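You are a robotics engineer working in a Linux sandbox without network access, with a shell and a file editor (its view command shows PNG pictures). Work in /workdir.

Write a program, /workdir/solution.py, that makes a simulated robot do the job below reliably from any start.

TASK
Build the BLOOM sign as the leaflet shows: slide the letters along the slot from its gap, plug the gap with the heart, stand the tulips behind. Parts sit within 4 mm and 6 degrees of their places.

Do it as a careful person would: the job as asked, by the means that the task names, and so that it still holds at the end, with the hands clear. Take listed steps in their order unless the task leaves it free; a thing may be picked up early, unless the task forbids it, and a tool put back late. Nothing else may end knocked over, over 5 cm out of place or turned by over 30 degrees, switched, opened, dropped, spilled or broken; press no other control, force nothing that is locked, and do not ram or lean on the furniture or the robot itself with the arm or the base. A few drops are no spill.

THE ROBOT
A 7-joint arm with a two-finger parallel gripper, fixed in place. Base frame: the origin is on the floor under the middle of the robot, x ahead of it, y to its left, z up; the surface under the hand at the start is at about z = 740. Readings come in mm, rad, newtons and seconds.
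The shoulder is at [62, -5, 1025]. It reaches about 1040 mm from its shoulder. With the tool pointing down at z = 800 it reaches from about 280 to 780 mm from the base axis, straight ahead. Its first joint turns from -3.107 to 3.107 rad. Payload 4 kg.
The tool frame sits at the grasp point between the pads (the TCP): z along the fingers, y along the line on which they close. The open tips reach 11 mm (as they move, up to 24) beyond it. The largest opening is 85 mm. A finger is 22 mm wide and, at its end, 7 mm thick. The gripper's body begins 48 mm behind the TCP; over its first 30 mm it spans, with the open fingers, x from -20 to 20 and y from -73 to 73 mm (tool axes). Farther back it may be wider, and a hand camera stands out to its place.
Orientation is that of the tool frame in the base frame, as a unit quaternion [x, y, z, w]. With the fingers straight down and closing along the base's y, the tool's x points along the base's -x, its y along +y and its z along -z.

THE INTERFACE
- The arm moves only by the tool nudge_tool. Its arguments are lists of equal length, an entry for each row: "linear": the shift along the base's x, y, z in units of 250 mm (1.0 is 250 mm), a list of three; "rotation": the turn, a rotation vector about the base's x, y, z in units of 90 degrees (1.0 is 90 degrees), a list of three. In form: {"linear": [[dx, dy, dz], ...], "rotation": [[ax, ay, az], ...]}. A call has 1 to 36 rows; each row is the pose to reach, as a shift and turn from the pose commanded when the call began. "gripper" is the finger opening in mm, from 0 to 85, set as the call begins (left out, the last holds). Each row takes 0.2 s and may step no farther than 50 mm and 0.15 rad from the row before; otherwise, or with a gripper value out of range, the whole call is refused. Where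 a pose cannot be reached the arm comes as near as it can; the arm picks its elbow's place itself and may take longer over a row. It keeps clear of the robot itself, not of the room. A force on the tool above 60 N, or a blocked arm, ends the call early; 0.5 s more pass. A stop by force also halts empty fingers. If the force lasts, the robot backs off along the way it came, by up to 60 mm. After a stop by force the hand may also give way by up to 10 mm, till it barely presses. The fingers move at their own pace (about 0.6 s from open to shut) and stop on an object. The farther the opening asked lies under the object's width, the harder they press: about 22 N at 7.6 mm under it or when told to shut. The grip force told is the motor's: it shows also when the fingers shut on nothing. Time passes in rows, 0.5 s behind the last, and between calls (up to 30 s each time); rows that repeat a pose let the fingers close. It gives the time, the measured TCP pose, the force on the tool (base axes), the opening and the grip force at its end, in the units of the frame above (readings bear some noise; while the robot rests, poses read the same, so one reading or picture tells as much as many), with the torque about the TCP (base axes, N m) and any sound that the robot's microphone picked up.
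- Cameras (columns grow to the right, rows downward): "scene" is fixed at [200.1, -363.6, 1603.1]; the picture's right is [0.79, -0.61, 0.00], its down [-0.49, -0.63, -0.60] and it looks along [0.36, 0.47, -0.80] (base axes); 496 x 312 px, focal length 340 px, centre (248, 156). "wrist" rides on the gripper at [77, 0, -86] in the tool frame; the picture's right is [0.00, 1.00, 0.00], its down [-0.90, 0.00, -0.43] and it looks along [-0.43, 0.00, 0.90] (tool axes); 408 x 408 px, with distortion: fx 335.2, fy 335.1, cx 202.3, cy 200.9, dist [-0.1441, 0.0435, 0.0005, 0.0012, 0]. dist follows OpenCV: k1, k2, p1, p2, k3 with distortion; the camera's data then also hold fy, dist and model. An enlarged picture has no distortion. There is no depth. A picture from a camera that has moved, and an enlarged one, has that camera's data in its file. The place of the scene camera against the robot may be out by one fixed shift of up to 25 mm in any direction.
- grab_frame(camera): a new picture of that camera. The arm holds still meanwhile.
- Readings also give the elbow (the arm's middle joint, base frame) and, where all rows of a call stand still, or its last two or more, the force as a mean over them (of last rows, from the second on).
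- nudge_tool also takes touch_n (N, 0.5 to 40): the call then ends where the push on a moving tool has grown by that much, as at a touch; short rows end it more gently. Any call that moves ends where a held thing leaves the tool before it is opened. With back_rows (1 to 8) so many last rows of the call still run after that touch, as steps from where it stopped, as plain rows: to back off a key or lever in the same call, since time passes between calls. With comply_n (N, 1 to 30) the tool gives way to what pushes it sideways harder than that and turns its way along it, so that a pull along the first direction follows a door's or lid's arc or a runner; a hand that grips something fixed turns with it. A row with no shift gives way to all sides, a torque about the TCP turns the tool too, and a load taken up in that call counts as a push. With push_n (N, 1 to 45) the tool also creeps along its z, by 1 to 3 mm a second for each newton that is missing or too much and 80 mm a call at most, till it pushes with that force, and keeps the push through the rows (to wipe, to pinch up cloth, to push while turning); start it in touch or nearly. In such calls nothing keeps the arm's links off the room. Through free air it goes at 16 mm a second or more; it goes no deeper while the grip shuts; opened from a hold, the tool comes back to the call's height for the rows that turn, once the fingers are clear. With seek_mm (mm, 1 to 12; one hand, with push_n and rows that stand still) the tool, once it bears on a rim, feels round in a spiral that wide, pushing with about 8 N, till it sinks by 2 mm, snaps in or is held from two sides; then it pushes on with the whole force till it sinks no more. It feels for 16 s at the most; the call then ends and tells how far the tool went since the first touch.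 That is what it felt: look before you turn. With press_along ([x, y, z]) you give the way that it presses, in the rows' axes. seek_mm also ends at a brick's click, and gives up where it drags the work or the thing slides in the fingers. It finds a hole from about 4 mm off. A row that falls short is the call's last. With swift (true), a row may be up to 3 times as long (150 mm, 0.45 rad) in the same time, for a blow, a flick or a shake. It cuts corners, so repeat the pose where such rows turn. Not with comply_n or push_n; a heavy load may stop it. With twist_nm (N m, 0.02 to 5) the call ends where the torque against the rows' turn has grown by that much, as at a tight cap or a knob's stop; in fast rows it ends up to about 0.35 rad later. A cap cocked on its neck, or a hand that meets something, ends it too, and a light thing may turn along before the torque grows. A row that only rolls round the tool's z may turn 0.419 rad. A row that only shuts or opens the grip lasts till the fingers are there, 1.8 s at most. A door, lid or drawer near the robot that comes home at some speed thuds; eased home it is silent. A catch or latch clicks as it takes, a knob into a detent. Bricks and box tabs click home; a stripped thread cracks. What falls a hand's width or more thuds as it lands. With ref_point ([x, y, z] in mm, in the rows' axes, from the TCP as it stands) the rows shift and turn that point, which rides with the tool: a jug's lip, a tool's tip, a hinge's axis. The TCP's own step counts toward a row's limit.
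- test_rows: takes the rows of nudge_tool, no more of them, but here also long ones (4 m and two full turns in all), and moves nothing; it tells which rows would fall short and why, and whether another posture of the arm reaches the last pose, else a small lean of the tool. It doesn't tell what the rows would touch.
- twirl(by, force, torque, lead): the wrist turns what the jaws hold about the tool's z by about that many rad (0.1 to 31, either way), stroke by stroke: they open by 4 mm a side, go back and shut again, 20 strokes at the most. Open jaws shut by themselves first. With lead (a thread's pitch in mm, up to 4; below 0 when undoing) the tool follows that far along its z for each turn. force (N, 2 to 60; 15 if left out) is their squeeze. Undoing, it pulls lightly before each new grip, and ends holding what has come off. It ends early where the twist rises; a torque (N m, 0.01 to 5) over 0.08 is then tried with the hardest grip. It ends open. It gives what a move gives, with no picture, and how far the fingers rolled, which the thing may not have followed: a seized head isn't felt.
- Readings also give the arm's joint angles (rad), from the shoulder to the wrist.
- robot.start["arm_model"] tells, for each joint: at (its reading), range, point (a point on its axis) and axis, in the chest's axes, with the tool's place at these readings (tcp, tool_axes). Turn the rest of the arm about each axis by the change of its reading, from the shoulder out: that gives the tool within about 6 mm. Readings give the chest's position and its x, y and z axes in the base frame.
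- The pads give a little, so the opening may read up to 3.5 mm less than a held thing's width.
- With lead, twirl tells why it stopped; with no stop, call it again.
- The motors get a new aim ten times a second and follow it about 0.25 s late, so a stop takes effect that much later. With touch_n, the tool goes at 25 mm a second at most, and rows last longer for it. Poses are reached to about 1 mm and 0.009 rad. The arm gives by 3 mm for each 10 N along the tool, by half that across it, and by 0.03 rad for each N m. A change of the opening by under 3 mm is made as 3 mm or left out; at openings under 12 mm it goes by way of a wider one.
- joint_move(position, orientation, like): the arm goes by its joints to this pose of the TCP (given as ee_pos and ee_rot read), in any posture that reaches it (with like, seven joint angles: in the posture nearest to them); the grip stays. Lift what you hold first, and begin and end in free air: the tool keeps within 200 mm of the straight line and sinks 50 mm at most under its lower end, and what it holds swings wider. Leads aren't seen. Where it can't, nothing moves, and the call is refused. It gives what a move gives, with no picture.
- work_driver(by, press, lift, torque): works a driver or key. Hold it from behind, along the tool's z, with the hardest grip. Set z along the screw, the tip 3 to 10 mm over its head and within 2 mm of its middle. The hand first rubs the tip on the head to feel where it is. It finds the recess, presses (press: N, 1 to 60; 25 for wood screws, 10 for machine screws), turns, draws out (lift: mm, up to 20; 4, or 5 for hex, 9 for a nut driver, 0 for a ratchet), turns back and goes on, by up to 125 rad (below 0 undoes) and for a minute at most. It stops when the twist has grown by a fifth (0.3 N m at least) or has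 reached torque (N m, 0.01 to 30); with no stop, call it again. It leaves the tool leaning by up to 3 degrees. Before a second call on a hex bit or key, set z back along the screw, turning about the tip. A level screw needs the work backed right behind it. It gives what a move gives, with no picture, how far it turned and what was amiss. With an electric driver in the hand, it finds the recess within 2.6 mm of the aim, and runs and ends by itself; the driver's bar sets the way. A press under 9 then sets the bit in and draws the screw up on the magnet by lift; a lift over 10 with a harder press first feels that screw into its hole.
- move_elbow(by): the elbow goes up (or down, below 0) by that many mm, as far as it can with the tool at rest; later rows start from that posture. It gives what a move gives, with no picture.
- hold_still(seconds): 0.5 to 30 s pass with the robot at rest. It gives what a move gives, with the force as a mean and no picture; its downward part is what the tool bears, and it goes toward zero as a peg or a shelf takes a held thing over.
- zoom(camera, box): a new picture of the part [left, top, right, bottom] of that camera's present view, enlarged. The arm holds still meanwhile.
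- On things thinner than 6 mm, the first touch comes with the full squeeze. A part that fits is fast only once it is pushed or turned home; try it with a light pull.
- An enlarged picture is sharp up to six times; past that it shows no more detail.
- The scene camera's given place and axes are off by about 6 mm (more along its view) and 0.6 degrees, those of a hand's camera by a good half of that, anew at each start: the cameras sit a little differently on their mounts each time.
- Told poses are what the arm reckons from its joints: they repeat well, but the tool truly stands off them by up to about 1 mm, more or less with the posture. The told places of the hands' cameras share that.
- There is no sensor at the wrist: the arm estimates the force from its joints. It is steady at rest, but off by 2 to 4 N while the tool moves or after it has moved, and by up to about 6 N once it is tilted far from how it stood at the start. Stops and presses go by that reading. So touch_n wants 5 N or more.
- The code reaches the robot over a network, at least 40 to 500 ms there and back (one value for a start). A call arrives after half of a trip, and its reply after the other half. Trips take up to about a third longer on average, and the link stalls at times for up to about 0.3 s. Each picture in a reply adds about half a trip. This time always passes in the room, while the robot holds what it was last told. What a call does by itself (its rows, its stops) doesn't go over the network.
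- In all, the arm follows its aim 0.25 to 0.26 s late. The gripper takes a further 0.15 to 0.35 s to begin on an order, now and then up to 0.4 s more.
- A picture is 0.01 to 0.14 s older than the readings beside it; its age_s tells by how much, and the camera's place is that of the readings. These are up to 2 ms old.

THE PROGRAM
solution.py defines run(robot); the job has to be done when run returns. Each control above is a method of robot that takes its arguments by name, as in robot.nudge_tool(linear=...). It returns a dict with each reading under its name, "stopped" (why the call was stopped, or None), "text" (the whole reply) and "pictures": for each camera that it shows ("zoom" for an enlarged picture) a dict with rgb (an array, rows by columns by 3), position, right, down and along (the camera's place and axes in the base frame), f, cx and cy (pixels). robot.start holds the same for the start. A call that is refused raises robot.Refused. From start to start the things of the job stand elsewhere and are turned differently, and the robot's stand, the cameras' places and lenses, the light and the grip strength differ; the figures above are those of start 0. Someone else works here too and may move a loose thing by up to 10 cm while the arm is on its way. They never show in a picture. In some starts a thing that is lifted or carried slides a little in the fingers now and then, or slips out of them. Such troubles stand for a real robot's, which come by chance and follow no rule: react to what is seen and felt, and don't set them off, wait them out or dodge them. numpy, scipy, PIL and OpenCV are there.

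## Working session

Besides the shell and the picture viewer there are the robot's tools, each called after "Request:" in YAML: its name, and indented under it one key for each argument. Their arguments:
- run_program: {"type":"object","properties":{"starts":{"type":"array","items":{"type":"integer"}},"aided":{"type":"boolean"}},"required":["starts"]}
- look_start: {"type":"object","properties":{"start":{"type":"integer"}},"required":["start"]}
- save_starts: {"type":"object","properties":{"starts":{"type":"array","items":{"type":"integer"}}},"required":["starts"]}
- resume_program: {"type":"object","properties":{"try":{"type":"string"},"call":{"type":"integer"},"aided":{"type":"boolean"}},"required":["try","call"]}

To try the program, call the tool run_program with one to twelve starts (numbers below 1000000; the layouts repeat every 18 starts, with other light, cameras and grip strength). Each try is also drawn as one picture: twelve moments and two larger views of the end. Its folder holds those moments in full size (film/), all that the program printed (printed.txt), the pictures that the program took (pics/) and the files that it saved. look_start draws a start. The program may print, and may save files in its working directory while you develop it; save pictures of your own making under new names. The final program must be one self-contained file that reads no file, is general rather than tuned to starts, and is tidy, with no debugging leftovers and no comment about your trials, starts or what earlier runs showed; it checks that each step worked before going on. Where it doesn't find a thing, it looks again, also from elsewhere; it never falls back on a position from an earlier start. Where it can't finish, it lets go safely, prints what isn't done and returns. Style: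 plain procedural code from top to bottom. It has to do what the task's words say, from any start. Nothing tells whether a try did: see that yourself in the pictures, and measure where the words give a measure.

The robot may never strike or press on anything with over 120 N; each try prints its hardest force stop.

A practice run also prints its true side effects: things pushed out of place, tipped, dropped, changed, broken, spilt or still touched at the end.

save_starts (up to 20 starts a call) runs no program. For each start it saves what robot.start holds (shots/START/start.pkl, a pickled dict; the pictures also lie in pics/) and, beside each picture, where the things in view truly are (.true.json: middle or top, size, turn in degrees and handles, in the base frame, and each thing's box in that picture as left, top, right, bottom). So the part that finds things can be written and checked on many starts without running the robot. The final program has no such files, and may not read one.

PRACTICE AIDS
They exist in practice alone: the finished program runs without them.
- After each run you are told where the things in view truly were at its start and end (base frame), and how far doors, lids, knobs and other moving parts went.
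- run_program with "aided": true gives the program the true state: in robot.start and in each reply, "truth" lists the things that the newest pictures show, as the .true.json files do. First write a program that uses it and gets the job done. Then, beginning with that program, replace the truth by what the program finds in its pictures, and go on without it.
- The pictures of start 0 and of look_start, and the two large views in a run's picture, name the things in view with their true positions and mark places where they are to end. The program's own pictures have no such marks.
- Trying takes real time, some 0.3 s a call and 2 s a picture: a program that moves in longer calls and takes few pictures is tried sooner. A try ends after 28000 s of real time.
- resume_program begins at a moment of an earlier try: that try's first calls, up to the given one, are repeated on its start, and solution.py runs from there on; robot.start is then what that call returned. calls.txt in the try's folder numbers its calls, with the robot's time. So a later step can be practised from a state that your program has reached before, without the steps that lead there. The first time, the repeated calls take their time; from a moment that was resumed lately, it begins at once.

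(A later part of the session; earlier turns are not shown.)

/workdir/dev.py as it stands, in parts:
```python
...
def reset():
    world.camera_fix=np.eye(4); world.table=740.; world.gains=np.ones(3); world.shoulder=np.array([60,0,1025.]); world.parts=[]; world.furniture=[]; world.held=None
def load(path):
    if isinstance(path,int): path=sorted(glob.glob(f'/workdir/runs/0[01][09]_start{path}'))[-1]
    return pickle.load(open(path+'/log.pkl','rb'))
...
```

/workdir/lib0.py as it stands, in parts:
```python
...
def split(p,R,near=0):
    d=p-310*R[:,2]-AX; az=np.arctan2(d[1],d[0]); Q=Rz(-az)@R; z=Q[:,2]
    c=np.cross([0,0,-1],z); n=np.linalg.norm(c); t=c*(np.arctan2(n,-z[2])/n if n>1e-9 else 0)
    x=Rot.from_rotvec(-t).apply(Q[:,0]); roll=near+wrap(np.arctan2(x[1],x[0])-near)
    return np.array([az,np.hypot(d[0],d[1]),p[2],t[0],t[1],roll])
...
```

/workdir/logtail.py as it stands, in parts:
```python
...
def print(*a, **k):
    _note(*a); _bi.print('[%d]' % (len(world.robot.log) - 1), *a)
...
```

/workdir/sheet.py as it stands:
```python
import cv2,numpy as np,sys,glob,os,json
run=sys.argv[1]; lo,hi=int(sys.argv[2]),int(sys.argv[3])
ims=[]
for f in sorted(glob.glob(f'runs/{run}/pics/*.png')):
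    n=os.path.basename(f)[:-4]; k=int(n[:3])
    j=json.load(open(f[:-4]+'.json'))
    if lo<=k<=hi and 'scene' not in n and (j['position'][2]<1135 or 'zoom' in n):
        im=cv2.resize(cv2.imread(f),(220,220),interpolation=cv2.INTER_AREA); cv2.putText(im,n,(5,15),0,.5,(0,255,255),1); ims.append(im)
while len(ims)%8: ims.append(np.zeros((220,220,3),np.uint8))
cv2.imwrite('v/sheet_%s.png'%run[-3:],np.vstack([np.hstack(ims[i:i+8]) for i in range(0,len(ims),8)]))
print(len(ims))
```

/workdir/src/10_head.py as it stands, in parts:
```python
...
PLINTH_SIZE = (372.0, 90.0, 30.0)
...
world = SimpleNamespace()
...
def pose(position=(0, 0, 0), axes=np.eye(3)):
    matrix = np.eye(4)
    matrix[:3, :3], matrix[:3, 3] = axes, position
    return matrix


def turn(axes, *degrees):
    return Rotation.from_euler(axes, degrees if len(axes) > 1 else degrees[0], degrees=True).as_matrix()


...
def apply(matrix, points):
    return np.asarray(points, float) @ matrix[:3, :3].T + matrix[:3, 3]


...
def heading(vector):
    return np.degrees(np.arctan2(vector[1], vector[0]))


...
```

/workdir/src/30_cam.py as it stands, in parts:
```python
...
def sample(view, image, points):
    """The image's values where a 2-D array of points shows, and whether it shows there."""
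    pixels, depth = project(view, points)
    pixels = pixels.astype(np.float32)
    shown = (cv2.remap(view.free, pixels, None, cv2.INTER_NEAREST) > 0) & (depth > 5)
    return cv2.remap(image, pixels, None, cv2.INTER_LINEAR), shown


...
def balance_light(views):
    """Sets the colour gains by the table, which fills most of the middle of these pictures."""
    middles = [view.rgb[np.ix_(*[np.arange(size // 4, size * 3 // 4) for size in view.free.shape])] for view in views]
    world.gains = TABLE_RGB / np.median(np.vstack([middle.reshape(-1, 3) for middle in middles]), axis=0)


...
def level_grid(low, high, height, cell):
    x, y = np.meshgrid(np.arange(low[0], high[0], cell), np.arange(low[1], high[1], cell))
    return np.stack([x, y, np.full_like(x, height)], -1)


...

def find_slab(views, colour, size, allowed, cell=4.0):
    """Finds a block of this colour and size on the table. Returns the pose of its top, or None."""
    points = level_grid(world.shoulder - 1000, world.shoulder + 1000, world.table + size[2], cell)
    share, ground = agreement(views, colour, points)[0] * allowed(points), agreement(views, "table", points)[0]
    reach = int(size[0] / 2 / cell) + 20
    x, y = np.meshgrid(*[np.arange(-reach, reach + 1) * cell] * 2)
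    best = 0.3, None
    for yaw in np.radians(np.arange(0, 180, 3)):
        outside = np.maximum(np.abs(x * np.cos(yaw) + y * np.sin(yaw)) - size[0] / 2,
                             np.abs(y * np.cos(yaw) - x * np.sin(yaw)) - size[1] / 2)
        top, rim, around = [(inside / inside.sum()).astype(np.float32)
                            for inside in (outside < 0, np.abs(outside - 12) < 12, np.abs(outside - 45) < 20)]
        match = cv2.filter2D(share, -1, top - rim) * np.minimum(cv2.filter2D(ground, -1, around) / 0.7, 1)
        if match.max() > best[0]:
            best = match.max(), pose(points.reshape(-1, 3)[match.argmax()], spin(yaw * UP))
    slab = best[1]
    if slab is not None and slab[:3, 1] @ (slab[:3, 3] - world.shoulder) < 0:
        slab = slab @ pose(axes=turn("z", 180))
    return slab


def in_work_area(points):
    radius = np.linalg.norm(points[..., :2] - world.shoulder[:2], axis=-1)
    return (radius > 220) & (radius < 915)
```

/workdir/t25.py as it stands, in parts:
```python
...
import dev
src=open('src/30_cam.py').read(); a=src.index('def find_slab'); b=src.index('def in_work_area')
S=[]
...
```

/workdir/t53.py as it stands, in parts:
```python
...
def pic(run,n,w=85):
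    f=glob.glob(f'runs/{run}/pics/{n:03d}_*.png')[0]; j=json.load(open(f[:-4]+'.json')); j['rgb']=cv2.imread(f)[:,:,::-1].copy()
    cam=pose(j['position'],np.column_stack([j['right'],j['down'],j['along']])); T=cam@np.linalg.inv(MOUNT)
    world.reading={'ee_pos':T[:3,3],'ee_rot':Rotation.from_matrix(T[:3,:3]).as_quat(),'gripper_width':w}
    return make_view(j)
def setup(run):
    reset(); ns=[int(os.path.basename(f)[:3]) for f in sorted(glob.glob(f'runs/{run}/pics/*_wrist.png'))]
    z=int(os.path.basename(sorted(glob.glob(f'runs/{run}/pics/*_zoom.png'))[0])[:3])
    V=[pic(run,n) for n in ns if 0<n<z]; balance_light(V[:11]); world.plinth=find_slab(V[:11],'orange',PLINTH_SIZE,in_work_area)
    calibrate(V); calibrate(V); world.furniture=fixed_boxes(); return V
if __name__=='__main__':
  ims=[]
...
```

Request:
run_program:
  starts: [129,130,131,132,133,135,136]

```text
start 129: the program ran to its end; ended at 746 s after 322 calls; force stops 0; side effects: none; picture: runs/031_start129/film.png
truly, at the start (base frame, mm): sign letter b middle [267.0, -685.0, 782.0], turned 66.0 degrees; sign letter l middle [194.0, -479.0, 782.0], turned 41.0 degrees; sign letter o middle [676.0, -90.0, 781.0], turned -125.0 degrees; sign letter o middle [514.0, -191.0, 781.0], turned -52.0 degrees; sign letter m middle [428.0, -682.0, 782.0], turned -131.0 degrees; heart block middle [661.0, -251.0, 771.0], turned 119.0 degrees; red wooden tulip middle [417.0, -576.0, 818.0], turned -128.0 degrees; yellow wooden tulip middle [361.0, -249.0, 751.0], turned 73.0 degrees; purple wooden tulip middle [460.0, -521.0, 818.0], turned -128.0 degrees; slotted sign plinth middle [410.0, -424.0, 755.0], turned -135.0 degrees; drying block middle [459.0, -518.0, 755.0],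 turned -128.0 degrees
truly, at the end (base frame, mm): sign letter b middle [500.0, -309.0, 794.0], turned -135.0 degrees; sign letter l middle [460.0, -348.0, 794.0], turned -135.0 degrees; sign letter o middle [421.0, -388.0, 793.0], turned 45.0 degrees; sign letter o middle [382.0, -427.0, 793.0], turned 45.0 degrees; sign letter m middle [342.0, -467.0, 794.0], turned -135.0 degrees; heart block middle [298.0, -510.0, 783.0], turned 44.0 degrees; red wooden tulip middle [507.0, -362.0, 820.0], turned -53.0 degrees; yellow wooden tulip middle [428.0, -440.0, 820.0], turned 99.0 degrees; purple wooden tulip middle [349.0, -520.0, 820.0], turned 11.0 degrees; slotted sign plinth middle [411.0, -423.0, 755.0], turned -135.0 degrees; drying block middle [459.0, -518.0, 755.0], turned -128.0 degrees
Setback: the yellow has left the fingers
The sign is built.

start 130: the program ran to its end; ended at 754 s after 312 calls; force stops 0; side effects: none; picture: runs/031_start130/film.png
truly, at the start (base frame, mm): sign letter b middle [678.0, -301.0, 782.0], turned 10.0 degrees; sign letter l middle [435.0, -84.0, 782.0], turned -8.0 degrees; sign letter o middle [619.0, 490.0, 781.0], turned 133.0 degrees; sign letter o middle [644.0, 410.0, 781.0], turned -123.0 degrees; sign letter m middle [735.0, -163.0, 782.0], turned -92.0 degrees; heart block middle [521.0, 621.0, 771.0], turned 65.0 degrees; red wooden tulip middle [702.0, -31.0, 751.0], turned 137.0 degrees; yellow wooden tulip middle [705.0, 245.0, 818.0], turned -97.0 degrees; purple wooden tulip middle [697.0, 175.0, 818.0], turned -97.0 degrees; slotted sign plinth middle [590.0, 140.0, 755.0], turned -90.0 degrees
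truly, at the end (base frame, mm): sign letter b middle [571.0, 285.0, 794.0], turned -90.0 degrees; sign letter l middle [572.0, 229.0, 794.0], turned -90.0 degrees; sign letter o middle [571.0, 118.0, 793.0], turned -90.0 degrees; sign letter o middle [572.0, 173.0, 793.0], turned -90.0 degrees; sign letter m middle [571.0, 62.0, 794.0], turned -90.0 degrees; heart block middle [572.0, 1.0, 783.0], turned -89.0 degrees; red wooden tulip middle [613.0, 253.0, 820.0], turned -168.0 degrees; yellow wooden tulip middle [614.0, 143.0, 820.0], turned 37.0 degrees; purple wooden tulip middle [614.0, 27.0, 820.0], turned 67.0 degrees; slotted sign plinth middle [590.0, 141.0, 755.0], turned -90.0 degrees; drying block middle [695.0, 176.0, 755.0], turned -97.0 degrees
The sign is built.

start 131: the program ran to its end; ended at 678 s after 281 calls; force stops 0; side effects: none; picture: runs/031_start131/film.png
truly, at the start (base frame, mm): sign letter b middle [686.0, -264.0, 782.0], turned -159.0 degrees; sign letter l middle [457.0, -143.0, 782.0], turned -123.0 degrees; sign letter o middle [536.0, 515.0, 781.0], turned 78.0 degrees; sign letter o middle [531.0, 381.0, 781.0], turned -148.0 degrees; sign letter m middle [754.0, -52.0, 782.0], turned -125.0 degrees; heart block middle [708.0, 432.0, 771.0], turned -78.0 degrees; red wooden tulip middle [744.0, 33.0, 818.0], turned -87.0 degrees; yellow wooden tulip middle [731.0, 232.0, 751.0], turned 106.0 degrees; purple wooden tulip middle [741.0, 103.0, 818.0], turned -87.0 degrees
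truly, at the end (base frame, mm): sign letter b middle [573.0, 285.0, 794.0], turned -90.0 degrees; sign letter l middle [573.0, 229.0, 794.0], turned -90.0 degrees; sign letter o middle [573.0, 118.0, 793.0], turned 90.0 degrees; sign letter o middle [573.0, 173.0, 793.0], turned -90.0 degrees; sign letter m middle [573.0, 62.0, 794.0], turned -90.0 degrees; heart block middle [572.0, 2.0, 783.0], turned 90.0 degrees; red wooden tulip middle [613.0, 255.0, 820.0], turned 69.0 degrees; yellow wooden tulip middle [615.0, 141.0, 820.0], turned -178.0 degrees; purple wooden tulip middle [613.0, 30.0, 820.0], turned 39.0 degrees; slotted sign plinth middle [591.0, 141.0, 755.0], turned -90.0 degrees; drying block middle [739.0, 104.0, 755.0], turned -87.0 degrees
The sign is built.

start 132: the program ran to its end; ended at 756 s after 337 calls; force stops 0; side effects: none; picture: runs/031_start132/film.png
truly, at the start (base frame, mm): sign letter b middle [121.0, -558.0, 782.0], turned 58.0 degrees; sign letter l middle [82.0, -647.0, 782.0], turned -154.0 degrees; sign letter o middle [695.0, -296.0, 781.0], turned -174.0 degrees; sign letter o middle [471.0, -266.0, 781.0], turned -124.0 degrees; sign letter m middle [203.0, -779.0, 782.0], turned 30.0 degrees; heart block middle [560.0, -454.0, 771.0], turned -162.0 degrees; red wooden tulip middle [306.0, -730.0, 751.0], turned -167.0 degrees; yellow wooden tulip middle [458.0, -531.0, 818.0], turned -139.0 degrees; purple wooden tulip middle [405.0, -577.0, 818.0], turned -139.0 degrees
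truly, at the end (base frame, mm): sign letter b middle [429.0, -379.0, 794.0], turned -135.0 degrees; sign letter l middle [390.0, -420.0, 794.0], turned -135.0 degrees; sign letter o middle [311.0, -498.0, 793.0], turned -135.0 degrees; sign letter o middle [351.0, -459.0, 793.0], turned 45.0 degrees; sign letter m middle [272.0, -538.0, 794.0], turned -135.0 degrees; heart block middle [228.0, -581.0, 783.0], turned 45.0 degrees; red wooden tulip middle [438.0, -431.0, 820.0], turned 137.0 degrees; yellow wooden tulip middle [356.0, -513.0, 820.0], turned 5.0 degrees; purple wooden tulip middle [275.0, -591.0, 820.0], turned -165.0 degrees; slotted sign plinth middle [340.0, -494.0, 755.0], turned -135.0 degrees; drying block middle [405.0, -575.0, 755.0], turned -139.0 degrees
Setback: the plinth's holes are not seen
Setback: the arm did not get where it was sent
The sign is built.

start 133: the program ran to its end; ended at 678 s after 305 calls; force stops 0; side effects: none; picture: runs/031_start133/film.png
truly, at the start (base frame, mm): sign letter b middle [665.0, -313.0, 782.0], turned -147.0 degrees; sign letter l middle [473.0, -132.0, 782.0], turned 81.0 degrees; sign letter o middle [620.0, 423.0, 781.0], turned -90.0 degrees; sign letter o middle [510.0, 357.0, 781.0], turned -40.0 degrees; sign letter m middle [730.0, -280.0, 782.0], turned 93.0 degrees; heart block middle [508.0, 24.0, 771.0], turned 87.0 degrees; red wooden tulip middle [783.0, -159.0, 751.0], turned -39.0 degrees; yellow wooden tulip middle [719.0, 64.0, 751.0], turned 83.0 degrees; purple wooden tulip middle [738.0, -47.0, 818.0], turned -79.0 degrees; slotted sign plinth middle [590.0, 40.0, 755.0], turned -90.0 degrees; drying block middle [736.0, -46.0, 755.0],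 turned -79.0 degrees
truly, at the end (base frame, mm): sign letter b middle [572.0, 185.0, 794.0], turned -90.0 degrees; sign letter l middle [572.0, 129.0, 794.0], turned -90.0 degrees; sign letter o middle [572.0, 18.0, 793.0], turned -90.0 degrees; sign letter o middle [572.0, 73.0, 793.0], turned 90.0 degrees; sign letter m middle [572.0, -38.0, 794.0], turned -90.0 degrees; heart block middle [572.0, -100.0, 783.0], turned -90.0 degrees; red wooden tulip middle [614.0, 153.0, 820.0], turned 180.0 degrees; yellow wooden tulip middle [615.0, 43.0, 820.0], turned -179.0 degrees; purple wooden tulip middle [614.0, -71.0, 820.0], turned 56.0 degrees; slotted sign plinth middle [590.0, 41.0, 755.0], turned -90.0 degrees; drying block middle [735.0, -47.0, 755.0], turned -79.0 degrees
The sign is built.

start 135: the program ran to its end; ended at 777 s after 347 calls; force stops 0; side effects: none; picture: runs/031_start135/film.png
truly, at the start (base frame, mm): sign letter b middle [490.0, -467.0, 782.0], turned 129.0 degrees; sign letter l middle [504.0, -300.0, 782.0], turned 155.0 degrees; sign letter o middle [483.0, 243.0, 781.0], turned -137.0 degrees; sign letter o middle [590.0, 268.0, 781.0], turned 127.0 degrees; sign letter m middle [726.0, -296.0, 782.0], turned -71.0 degrees; heart block middle [672.0, 221.0, 771.0], turned -153.0 degrees; red wooden tulip middle [710.0, -200.0, 756.0], turned 103.0 degrees; yellow wooden tulip middle [711.0, 64.0, 751.0], turned -69.0 degrees; purple wooden tulip middle [712.0, -61.0, 818.0], turned -90.0 degrees; slotted sign plinth middle [590.0, -60.0, 755.0], turned -90.0 degrees; drying block middle [710.0, -60.0, 755.0], turned -90.0 degrees
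truly, at the end (base frame, mm): sign letter b middle [573.0, 85.0, 794.0], turned -90.0 degrees; sign letter l middle [573.0, 29.0, 794.0], turned -90.0 degrees; sign letter o middle [573.0, -82.0, 793.0], turned 90.0 degrees; sign letter o middle [572.0, -27.0, 793.0], turned -90.0 degrees; sign letter m middle [572.0, -138.0, 794.0], turned -90.0 degrees; heart block middle [573.0, -199.0, 783.0], turned 90.0 degrees; red wooden tulip middle [616.0, 51.0, 820.0], turned -167.0 degrees; yellow wooden tulip middle [615.0, -57.0, 820.0], turned -56.0 degrees; purple wooden tulip middle [613.0, -169.0, 820.0], turned 45.0 degrees; slotted sign plinth middle [590.0, -59.0, 755.0], turned -90.0 degrees; drying block middle [710.0, -60.0, 755.0], turned -90.0 degrees
Setback: the yellow is not rightly between the fingers
The sign is built.

start 136: the program ran to its end; ended at 576 s after 268 calls; force stops 0; side effects: none; picture: runs/031_start136/film.png
truly, at the start (base frame, mm): sign letter b middle [592.0, -489.0, 782.0], turned 17.0 degrees; sign letter l middle [461.0, -224.0, 782.0], turned 103.0 degrees; sign letter o middle [696.0, 213.0, 781.0], turned -15.0 degrees; sign letter o middle [558.0, 171.0, 781.0], turned 163.0 degrees; sign letter m middle [702.0, -328.0, 782.0], turned -124.0 degrees; heart block middle [379.0, 110.0, 771.0], turned 78.0 degrees; red wooden tulip middle [698.0, -172.0, 818.0], turned -92.0 degrees; yellow wooden tulip middle [703.0, -32.0, 818.0], turned -92.0 degrees; purple wooden tulip middle [701.0, -102.0, 818.0], turned -92.0 degrees
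truly, at the end (base frame, mm): sign letter b middle [572.0, 85.0, 794.0], turned -90.0 degrees; sign letter l middle [572.0, 29.0, 794.0], turned -90.0 degrees; sign letter o middle [572.0, -27.0, 793.0], turned 90.0 degrees; sign letter o middle [572.0, -82.0, 793.0], turned -90.0 degrees; sign letter m middle [571.0, -138.0, 794.0], turned -90.0 degrees; heart block middle [571.0, -198.0, 783.0], turned -90.0 degrees; red wooden tulip middle [614.0, 52.0, 820.0], turned 58.0 degrees; yellow wooden tulip middle [611.0, -58.0, 820.0], turned 49.0 degrees; purple wooden tulip middle [615.0, -169.0, 820.0], turned 49.0 degrees; slotted sign plinth middle [590.0, -59.0, 755.0], turned -90.0 degrees; drying block middle [699.0, -101.0, 755.0], turned -92.0 degrees
The sign is built.
```

```bash
cd /workdir; ls runs/030_start116/pics | grep png | tr '\n' ' ' | sed 's/.png//g;s/_wrist/w/g;s/_zoom/z/g'; echo; python sheet.py 030_start116 245 400
```

```text
222_scene 224w 226w 228w 230w 232w 234w 237w 239w 241w 243w 245w 247w 250w 252w 254w 256w 259w 261w 263w 265w 267w 269w 271w 273w 275w 277w 279w 282w 284w 287z 289z 292z 294z 297z 299z 301z 303z 306z 308z 310z 312z 314z 316z 319z 321z 323z 325z 328z 330z 332z 334z 338z 340z 342z 344z 346z 349z 351z 353z 355z 357z 360z 362z 364z 366z 368z 370z 373z 375z 377z 379z 381z 383z 387z 389z 391z 393z 395z 397z 399z 402z 404z 406z 408z 410z 412z 414z 417z 419z 421z 423z 425z 427z 429z 432z 434z 436z 438z 440z 443z 445z 448z 450z 452z 454z 456z 458z 460z 462z 465z 467z 469z 471z 473z 475z 478z 480z 483z 485z 487z 489z 491z 493z 495z 497z 499z 501z 504z 506z 508z 510z 513z 515z 517z 519z 521z 524z 526z 528z 530z 532z 534z 536z 538z 540z 542z 545z 547z 549z 551z 553z 555z 557z 560z 562z 565z 567z 569z 571z 573z 575z 577z 579z 581z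 583z 585z 587z 590z 592z 594z 596z 598z 600z 602z 604z 606z 608z 610z 612z 614z 617z 619z 621z 623z 625z 628z 630z 632z 634z 636z 638z 641z 643z 645z 647z 649z 651z 653z 655z 657z 659z 661z 663z 665z 668z 670z 672z 675z 677z 679z 681z 683z 685z 687z 689z 692z 694z 697z 699z 701z 703z 705z 707z 709z 711z 713z 715z 718z 721z 723z 725z 727z 729z 731z 733z 
56
```

View /workdir/runs/030_start116/film.png

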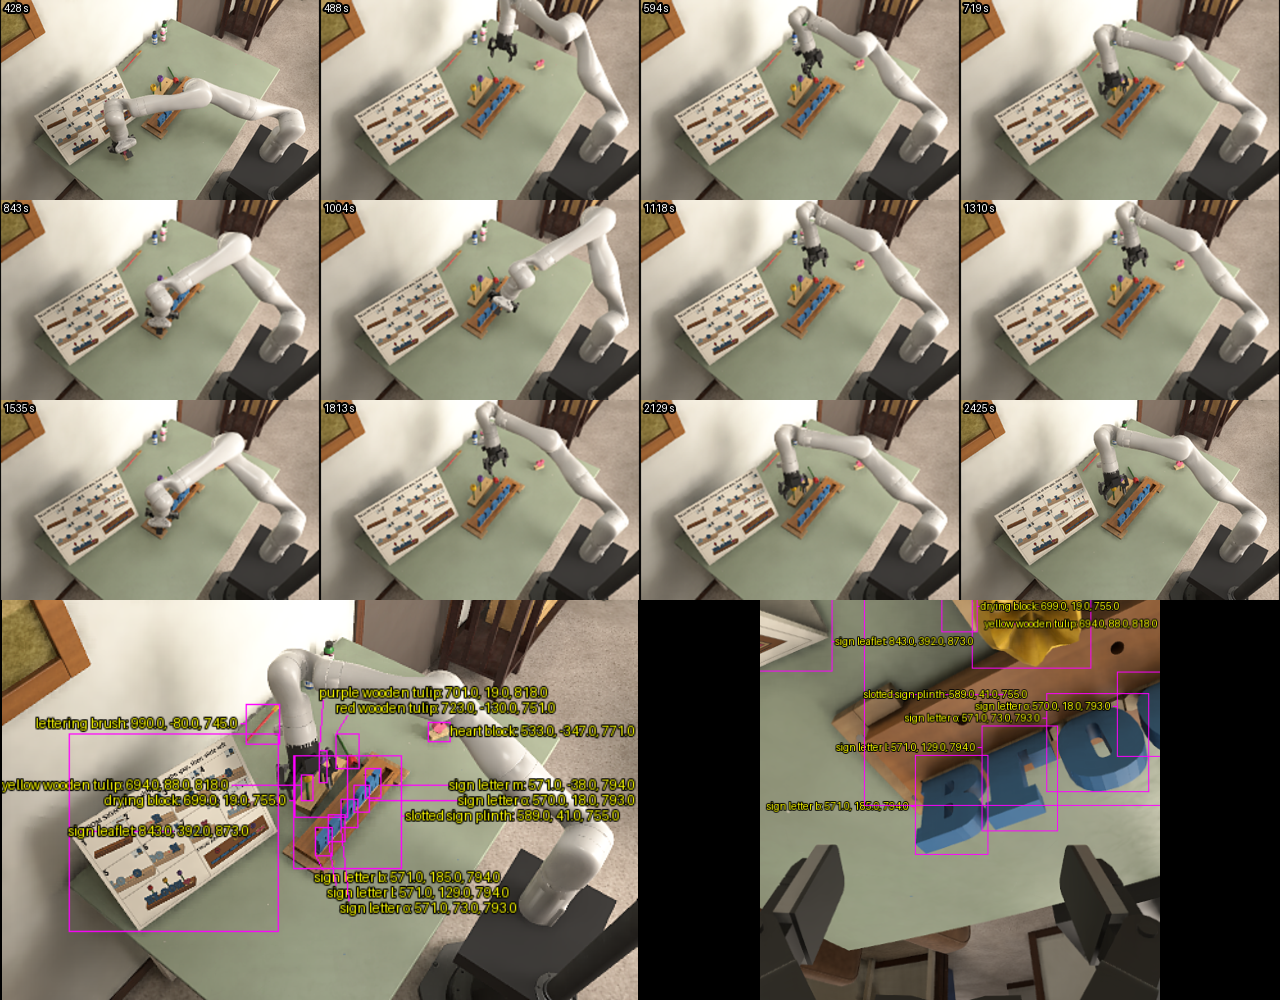

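```bash
cd /workdir; python - <<'E'
import cv2,numpy as np,glob,os
d='runs/030_start116/pics/'
fs=sorted(glob.glob(d+'*.png')); fs=fs[:12]+fs[30:50]
ims=[]
for f in fs:
    im=cv2.resize(cv2.imread(f),(230,230),interpolation=cv2.INTER_AREA); cv2.putText(im,os.path.basename(f)[:-4],(5,15),0,.5,(0,255,255),1); ims.append(im)
cv2.imwrite('v/a.png',np.vstack([np.hstack(ims[i:i+8]) for i in range(0,32,8)]))
E
sed -n 178,196p runs/030_start116/calls.txt | tr '\n' ';'; echo; sed -n 178,190p runs/028_start116/calls.txt | tr '\n' ';'; echo;  sed -n 178,190p runs/027_start116/calls.txt | tr '\n' ';'; ls runs/030_start116/film runs/028_start116/film
python - <<'E'
import pickle
L=pickle.load(open('/workdir/runs/028_start116/log.pkl','rb'))
for q in L[:5]: print(q['call'],q.get('time_s'),q.get('ee_pos'),q.get('gripper_width'),q['kw'].get('gripper'),[(t['centre'],t['tilt']) for t in q.get('truth') or [] if 'heart' in t['name']])
E
```

```text
178 413.3 s zoom;179 418.3 s nudge_tool;180 418.6 s grab_frame;181 419.9 s nudge_tool;182 423.3 s nudge_tool;183 424.3 s nudge_tool;184 425.9 s nudge_tool;185 428.1 s nudge_tool;186 436.7 s nudge_tool;187 437.8 s move_elbow;188 438.1 s grab_frame;189 445.3 s nudge_tool;190 445.6 s grab_frame;191 447.9 s nudge_tool;192 448.2 s grab_frame;193 450.5 s nudge_tool;194 450.8 s grab_frame;195 453.2 s nudge_tool;196 453.6 s grab_frame;
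178 413.3 s zoom;179 418.3 s nudge_tool;180 418.6 s grab_frame;181 419.9 s nudge_tool;182 423.3 s nudge_tool;183 424.3 s nudge_tool;184 425.9 s nudge_tool;185 428.1 s nudge_tool;186 430.9 s nudge_tool;187 432.2 s move_elbow;188 432.5 s grab_frame;189 439.7 s nudge_tool;190 440.0 s grab_frame;
178 413.3 s zoom;179 418.3 s nudge_tool;180 418.6 s grab_frame;181 419.9 s nudge_tool;182 423.3 s nudge_tool;183 424.3 s nudge_tool;184 425.9 s nudge_tool;185 428.1 s nudge_tool;186 430.9 s nudge_tool;187 432.2 s move_elbow;188 437.2 s nudge_tool;189 437.5 s grab_frame;190 439.9 s nudge_tool;runs/028_start116/film:
00_0s.png
01_35s.png
02_114s.png
03_178s.png
04_256s.png
05_365s.png
06_482s.png
07_666s.png
08_941s.png
09_1103s.png
10_1318s.png
11_1488s.png

runs/030_start116/film:
00_428s.png
01_488s.png
02_594s.png
03_719s.png
04_843s.png
05_1004s.png
06_1118s.png
07_1310s.png
08_1535s.png
09_1813s.png
10_2129s.png
11_2425s.png
start 430.9 [616.6, 367.1, 950.0] 0.0 None [([630.0, 493.0, 759.0], 88)]
move_elbow 432.2 [616.6, 367.0, 950.1] 0.0 None [([630.0, 494.0, 750.0], 97)]
grab_frame None None None None [([630.0, 494.0, 750.0], 97)]
nudge_tool 439.7 [308.5, 353.0, 1035.8] 84.9 85.0 [([630.0, 494.0, 750.0], 97)]
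grab_frame None None None None [([630.0, 494.0, 750.0], 97)]
```

View /workdir/v/a.png

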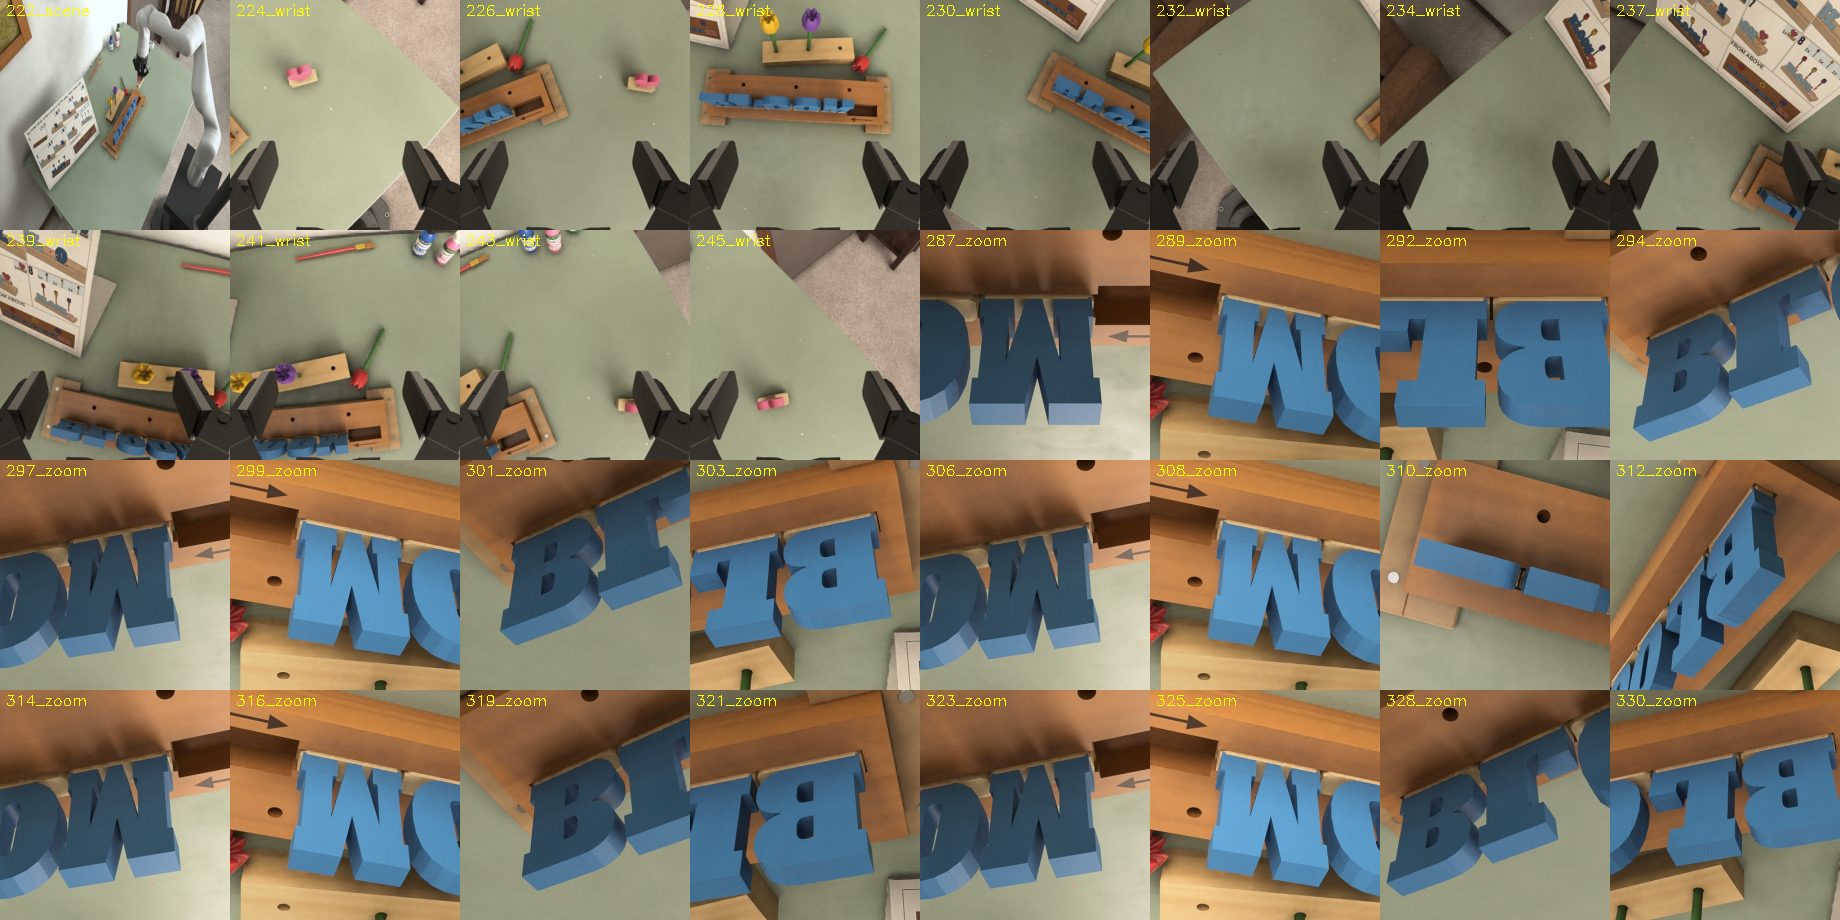

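```bash
cd /workdir; ls runs/031_start132/pics | grep png | head -62 | tr '\n' ' ' | sed 's/.png//g;s/_wrist/w/g;s/_zoom/z/g'; echo; sed -n 1,90p runs/031_start132/calls.txt | awk '{printf "%s:%s:%s ", $1,$2,substr($4,1,5)}'; python - <<'E'
import cv2,numpy as np,glob,os
d='runs/031_start132/pics/'
fs=sorted(glob.glob(d+'*.png'))[2:42]
ims=[]
for f in fs:
    im=cv2.resize(cv2.imread(f),(230,230),interpolation=cv2.INTER_AREA); cv2.putText(im,os.path.basename(f)[:-4],(5,15),0,.5,(0,255,255),1); ims.append(im)
cv2.imwrite('v/a.png',np.vstack([np.hstack(ims[i:i+8]) for i in range(0,40,8)]))
E
```

```text
000_scene 000w 002_scene 005w 007w 009w 012w 014w 016w 019w 021w 023w 026w 028w 031w 033w 035w 038w 040w 043w 045w 047w 050w 052w 055w 058w 060w 063w 065w 068w 070_scene 074_scene 076w 079w 081w 083w 086w 088w 090w 093w 095w 097w 100w 103w 105w 108w 110w 113w 116z 118z 121w 129w 141w 145z 147z 150w 157w 171w 173z 176z 178w 186w 
1:0.9:move_ 2:1.1:grab_ 3:7.6:nudge 4:7.8:grab_ 5:10.0:nudge 6:10.1:grab_ 7:12.3:nudge 8:12.5:grab_ 9:14.7:nudge 10:14.9:grab_ 11:17.1:nudge 12:17.3:grab_ 13:19.5:nudge 14:19.6:grab_ 15:21.8:nudge 16:22.0:grab_ 17:24.2:nudge 18:24.4:grab_ 19:26.6:nudge 20:26.7:grab_ 21:29.1:nudge 22:29.3:grab_ 23:31.6:nudge 24:31.8:grab_ 25:40.7:nudge 26:40.9:grab_ 27:43.2:nudge 28:43.4:grab_ 29:45.6:nudge 30:45.8:grab_ 31:48.0:nudge 32:48.2:grab_ 33:50.4:nudge 34:50.6:grab_ 35:53.1:nudge 36:53.3:grab_ 37:55.5:nudge 38:55.7:grab_ 39:58.1:nudge 40:58.3:grab_ 41:60.5:nudge 42:60.6:grab_ 43:62.8:nudge 44:63.0:grab_ 45:65.3:nudge 46:65.5:grab_ 47:75.8:nudge 48:76.0:grab_ 49:80.2:nudge 50:80.3:grab_ 51:84.6:nudge 52:84.8:grab_ 53:89.2:nudge 54:89.3:grab_ 55:93.5:nudge 56:93.7:grab_ 57:96.4:move_ 58:96.5:grab_ 59:106.3:nudge 60:107.2:move_ 61:107.5:grab_ 62:110.8:nudge 63:111.0:grab_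 64:113.3:nudge 65:113.5:grab_ 66:115.6:nudge 67:115.8:grab_ 68:118.2:nudge 69:118.4:grab_ 70:120.5:nudge 71:120.7:grab_ 72:123.1:nudge 73:123.3:grab_ 74:125.6:nudge 75:125.8:grab_ 76:128.1:nudge 77:128.3:grab_ 78:130.5:nudge 79:130.7:grab_ 80:133.1:nudge 81:133.3:grab_ 82:135.5:nudge 83:135.7:grab_ 84:147.3:nudge 85:147.5:grab_ 86:151.7:nudge 87:151.9:grab_ 88:156.2:nudge 89:156.4:grab_ 90:160.6:nudge 
```

View /workdir/v/a.png

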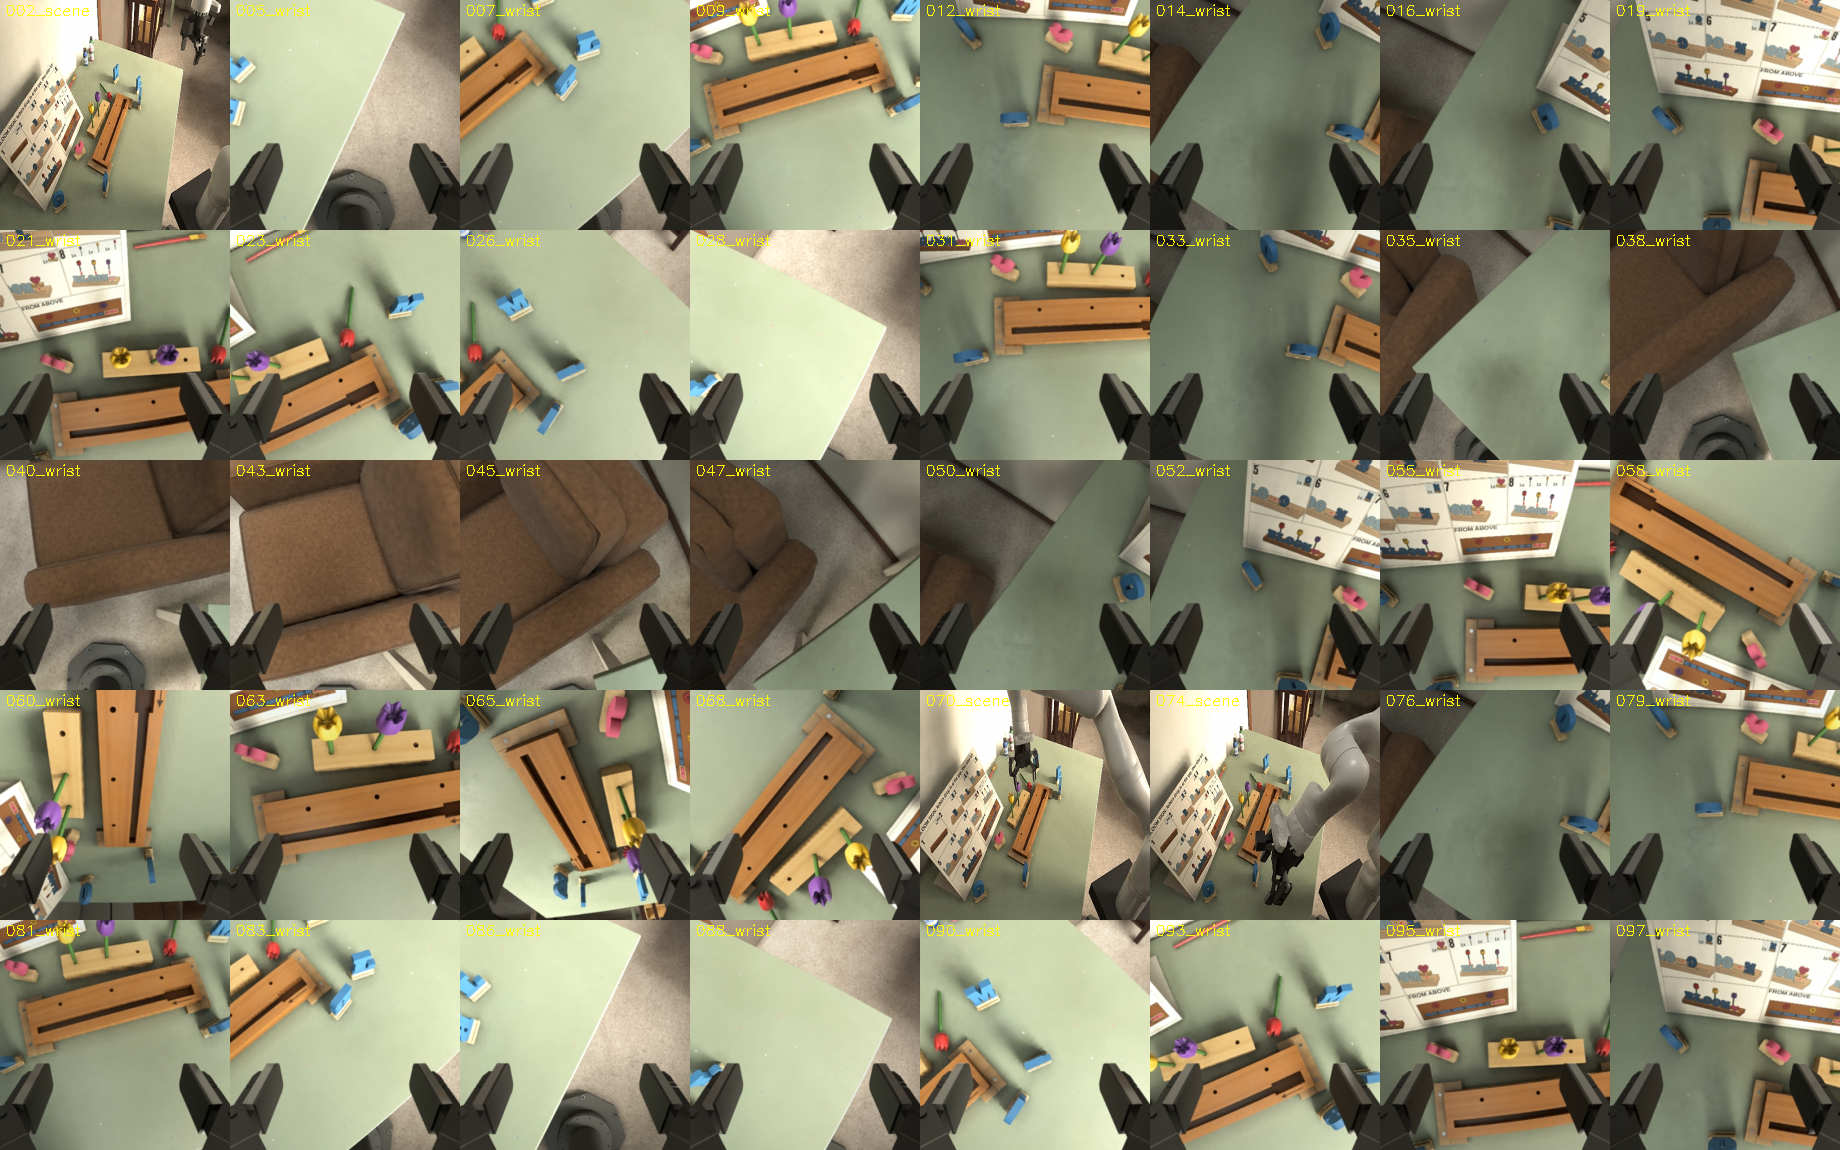

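```bash
cd /workdir; cat > t55.py <<'E'
src=open('t53.py').read().split("if __name__")[0]; exec(src)
import inspect as _i
code=open('src/30_cam.py').read(); a=code.index('def find_slab'); b=code.index('def in_work_area')
exec(code[a:b].replace('best = 0.3, None','best = 0.0, None').replace('    slab = best[1]\n','    slab = best[1]; world.dbg=(best[0],share,ground,points)\n'))
def first_survey(run):
    reset(); ns=[int(os.path.basename(f)[:3]) for f in sorted(glob.glob(f'runs/{run}/pics/*_wrist.png'))][1:12]
    V=[pic(run,n) for n in ns]; balance_light(V); return V
def parts_of(V):
    p=find_slab(V,'orange',PLINTH_SIZE,in_work_area); m,share,ground,pts=world.dbg
    q=apply(np.linalg.inv(p),pts); out=np.maximum(abs(q[...,0])-186,abs(q[...,1])-45)
    return p,m,share[out<0].mean(),share[abs(out-12)<12].mean(),ground[abs(out-45)<20].mean()
if __name__=='__main__':
  for run in sorted(os.path.basename(r) for r in glob.glob('runs/02[679]_*')+glob.glob('runs/031_*'))[int(sys.argv[1])::2]:
    V=first_survey(run); p,*r=parts_of(V)
    print(run,p[:2,3].round(),round(heading(p[:3,0])),'match %.2f top %.2f rim %.2f ground %.2f'%tuple(r),world.gains,flush=True)
E
(OMP_NUM_THREADS=1 python t55.py 0 > /tmp/r0.txt 2>&1 &  OMP_NUM_THREADS=1 python t55.py 1 > /tmp/r1.txt 2>&1; wait); sort /tmp/r[01].txt
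```

```text
026_start100 [588. -60.] -90 match 0.80 top 0.97 rim 0.17 ground 0.78 [0.97 1.07 1.25]
026_start101 [ 376. -456.] -135 match 0.83 top 0.94 rim 0.11 ground 0.83 [0.94 1.17 1.4 ]
026_start102 [ 588. -116.] -90 match 0.82 top 0.95 rim 0.12 ground 0.93 [0.89 0.97 1.07]
026_start103 [592.  36.] -90 match 0.78 top 0.97 rim 0.19 ground 0.75 [1.21 1.35 1.58]
026_start104 [592. -60.] -90 match 0.88 top 0.95 rim 0.07 ground 0.93 [0.85 0.92 0.95]
026_start105 [588. -64.] -90 match 0.84 top 0.97 rim 0.13 ground 0.80 [1.07 1.05 1.1 ]
026_start106 [592. 136.] -90 match 0.81 top 0.93 rim 0.12 ground 0.79 [0.96 1.03 1.12]
026_start107 [ 412. -428.] -135 match 0.77 top 0.96 rim 0.19 ground 0.88 [0.9  0.95 0.98]
026_start108 [592.  36.] -90 match 0.84 top 0.96 rim 0.12 ground 0.82 [0.96 1.02 1.11]
026_start109 [ 340. -492.] -135 match 0.76 top 0.96 rim 0.20 ground 0.81 [0.96 1.09 1.23]
026_start110 [588.  40.] -90 match 0.85 top 0.93 rim 0.08 ground 0.85 [0.98 1.03 1.11]
026_start111 [ 408. -428.] -135 match 0.78 top 0.96 rim 0.18 ground 0.76 [0.95 1.   1.07]
027_start112 [588. 140.] -90 match 0.78 top 0.94 rim 0.16 ground 0.81 [1.06 1.14 1.21]
027_start113 [592. 140.] -90 match 0.77 top 0.96 rim 0.19 ground 0.92 [1.06 1.07 1.08]
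027_start114 [ 340. -500.] -135 match 0.71 top 0.97 rim 0.26 ground 0.74 [1.11 1.15 1.24]
027_start115 [588.  40.] -90 match 0.81 top 0.95 rim 0.15 ground 0.90 [1.09 1.17 1.23]
027_start116 [592.  40.] -90 match 0.82 top 0.94 rim 0.12 ground 0.75 [1.11 1.25 1.41]
027_start117 [588. -56.] -90 match 0.83 top 0.95 rim 0.11 ground 0.82 [0.98 1.03 1.12]
029_start116 [592.  40.] -90 match 0.82 top 0.94 rim 0.13 ground 0.75 [1.11 1.25 1.41]
029_start118 [596. -64.] -90 match 0.82 top 0.98 rim 0.15 ground 0.75 [0.96 1.07 1.18]
029_start119 [ 372. -456.] -135 match 0.79 top 0.96 rim 0.17 ground 0.84 [0.99 1.07 1.17]
029_start120 [ 596. -112.] -90 match 0.78 top 0.80 rim 0.03 ground 0.93 [0.97 1.18 1.31]
029_start121 [592.  32.] -90 match 0.79 top 0.97 rim 0.18 ground 0.74 [1.06 1.07 1.12]
029_start122 [592. -60.] -90 match 0.89 top 0.97 rim 0.09 ground 0.93 [1.13 1.24 1.36]
029_start123 [588. -64.] -90 match 0.84 top 0.95 rim 0.11 ground 0.80 [1.02 1.1  1.22]
029_start124 [588. 136.] -90 match 0.78 top 0.96 rim 0.18 ground 0.80 [1.08 1.14 1.25]
029_start125 [ 412. -424.] -135 match 0.83 top 0.96 rim 0.13 ground 0.88 [1.08 1.29 1.5 ]
029_start126 [588.  40.] -90 match 0.79 top 0.94 rim 0.15 ground 0.83 [1.29 1.29 1.38]
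029_start127 [ 332. -492.] -135 match 0.82 top 0.95 rim 0.13 ground 0.82 [0.95 1.07 1.18]
029_start128 [592.  40.] -90 match 0.80 top 0.95 rim 0.15 ground 0.82 [1.1  1.16 1.27]
031_start129 [ 408. -428.] -135 match 0.79 top 0.93 rim 0.15 ground 0.77 [0.89 1.01 1.15]
031_start130 [588. 140.] -90 match 0.82 top 0.94 rim 0.12 ground 0.81 [1.08 1.2  1.33]
031_start131 [592. 132.] -90 match 0.75 top 0.96 rim 0.21 ground 0.91 [1.2  1.29 1.48]
031_start132 [ 628. -496.] -120 match 0.15 top 0.15 rim 0.00 ground 0.70 [0.88 1.06 1.2 ]
031_start133 [588.  36.] -90 match 0.78 top 0.98 rim 0.20 ground 0.89 [0.99 1.07 1.18]
031_start135 [588. -56.] -90 match 0.80 top 0.89 rim 0.09 ground 0.82 [1.17 1.27 1.41]
031_start136 [592. -56.] -90 match 0.80 top 0.91 rim 0.11 ground 0.78 [0.92 1.06 1.17]
```

```bash
cd /workdir; cat > t56.py <<'E'
exec(open('t55.py').read().split("if __name__")[0])
import re
# hue and saturation of the plinth's top, per start
for run in sorted(os.path.basename(r) for r in glob.glob('runs/02[679]_*')+glob.glob('runs/031_*')):
    V=first_survey(run)
    L=[l for l in open('/tmp/r0.txt').read().splitlines()+open('/tmp/r1.txt').read().splitlines() if l.startswith(run)][0]
    x,y,yaw=[float(v) for v in re.findall(r'-?\d+\.?\d*',L[len(run):])[:3]]
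    if run.endswith('132'): x,y,yaw=340,-495,-135
    P=apply(pose((x,y,770),turn('z',yaw)),level_grid((-160,5),(160,35),0,4)); H=[]
    for v in V:
        c,sh=sample(v,(v.rgb*world.gains/255).astype('f4'),P); H.append(cv2.cvtColor(c,cv2.COLOR_RGB2HSV)[sh])
    H=np.vstack(H)
    mid=np.vstack([v.rgb[102:306,102:306].reshape(-1,3) for v in V])
    print(run[4:],'hue',np.percentile(H[:,0],[15,50,85]).round(1),'sat',np.percentile(H[:,1],[15,50,85]),'val %.2f'%np.median(H[:,2]),world.gains,'sat.px %.2f'%(mid.max(1)>250).mean())
E
python t56.py
```

```text
Traceback (most recent call last):
  File "/workdir/t56.py", line 1, in <module>
    exec(open('t55.py').read().split("if __name__")[0])
    ~~~~^^^^^^^^^^^^^^^^^^^^^^^^^^^^^^^^^^^^^^^^^^^^^^^
  File "<string>", line 1
    src=open('t53.py').read().split("
                                    ^
SyntaxError: unterminated string literal (detected at line 1)
```

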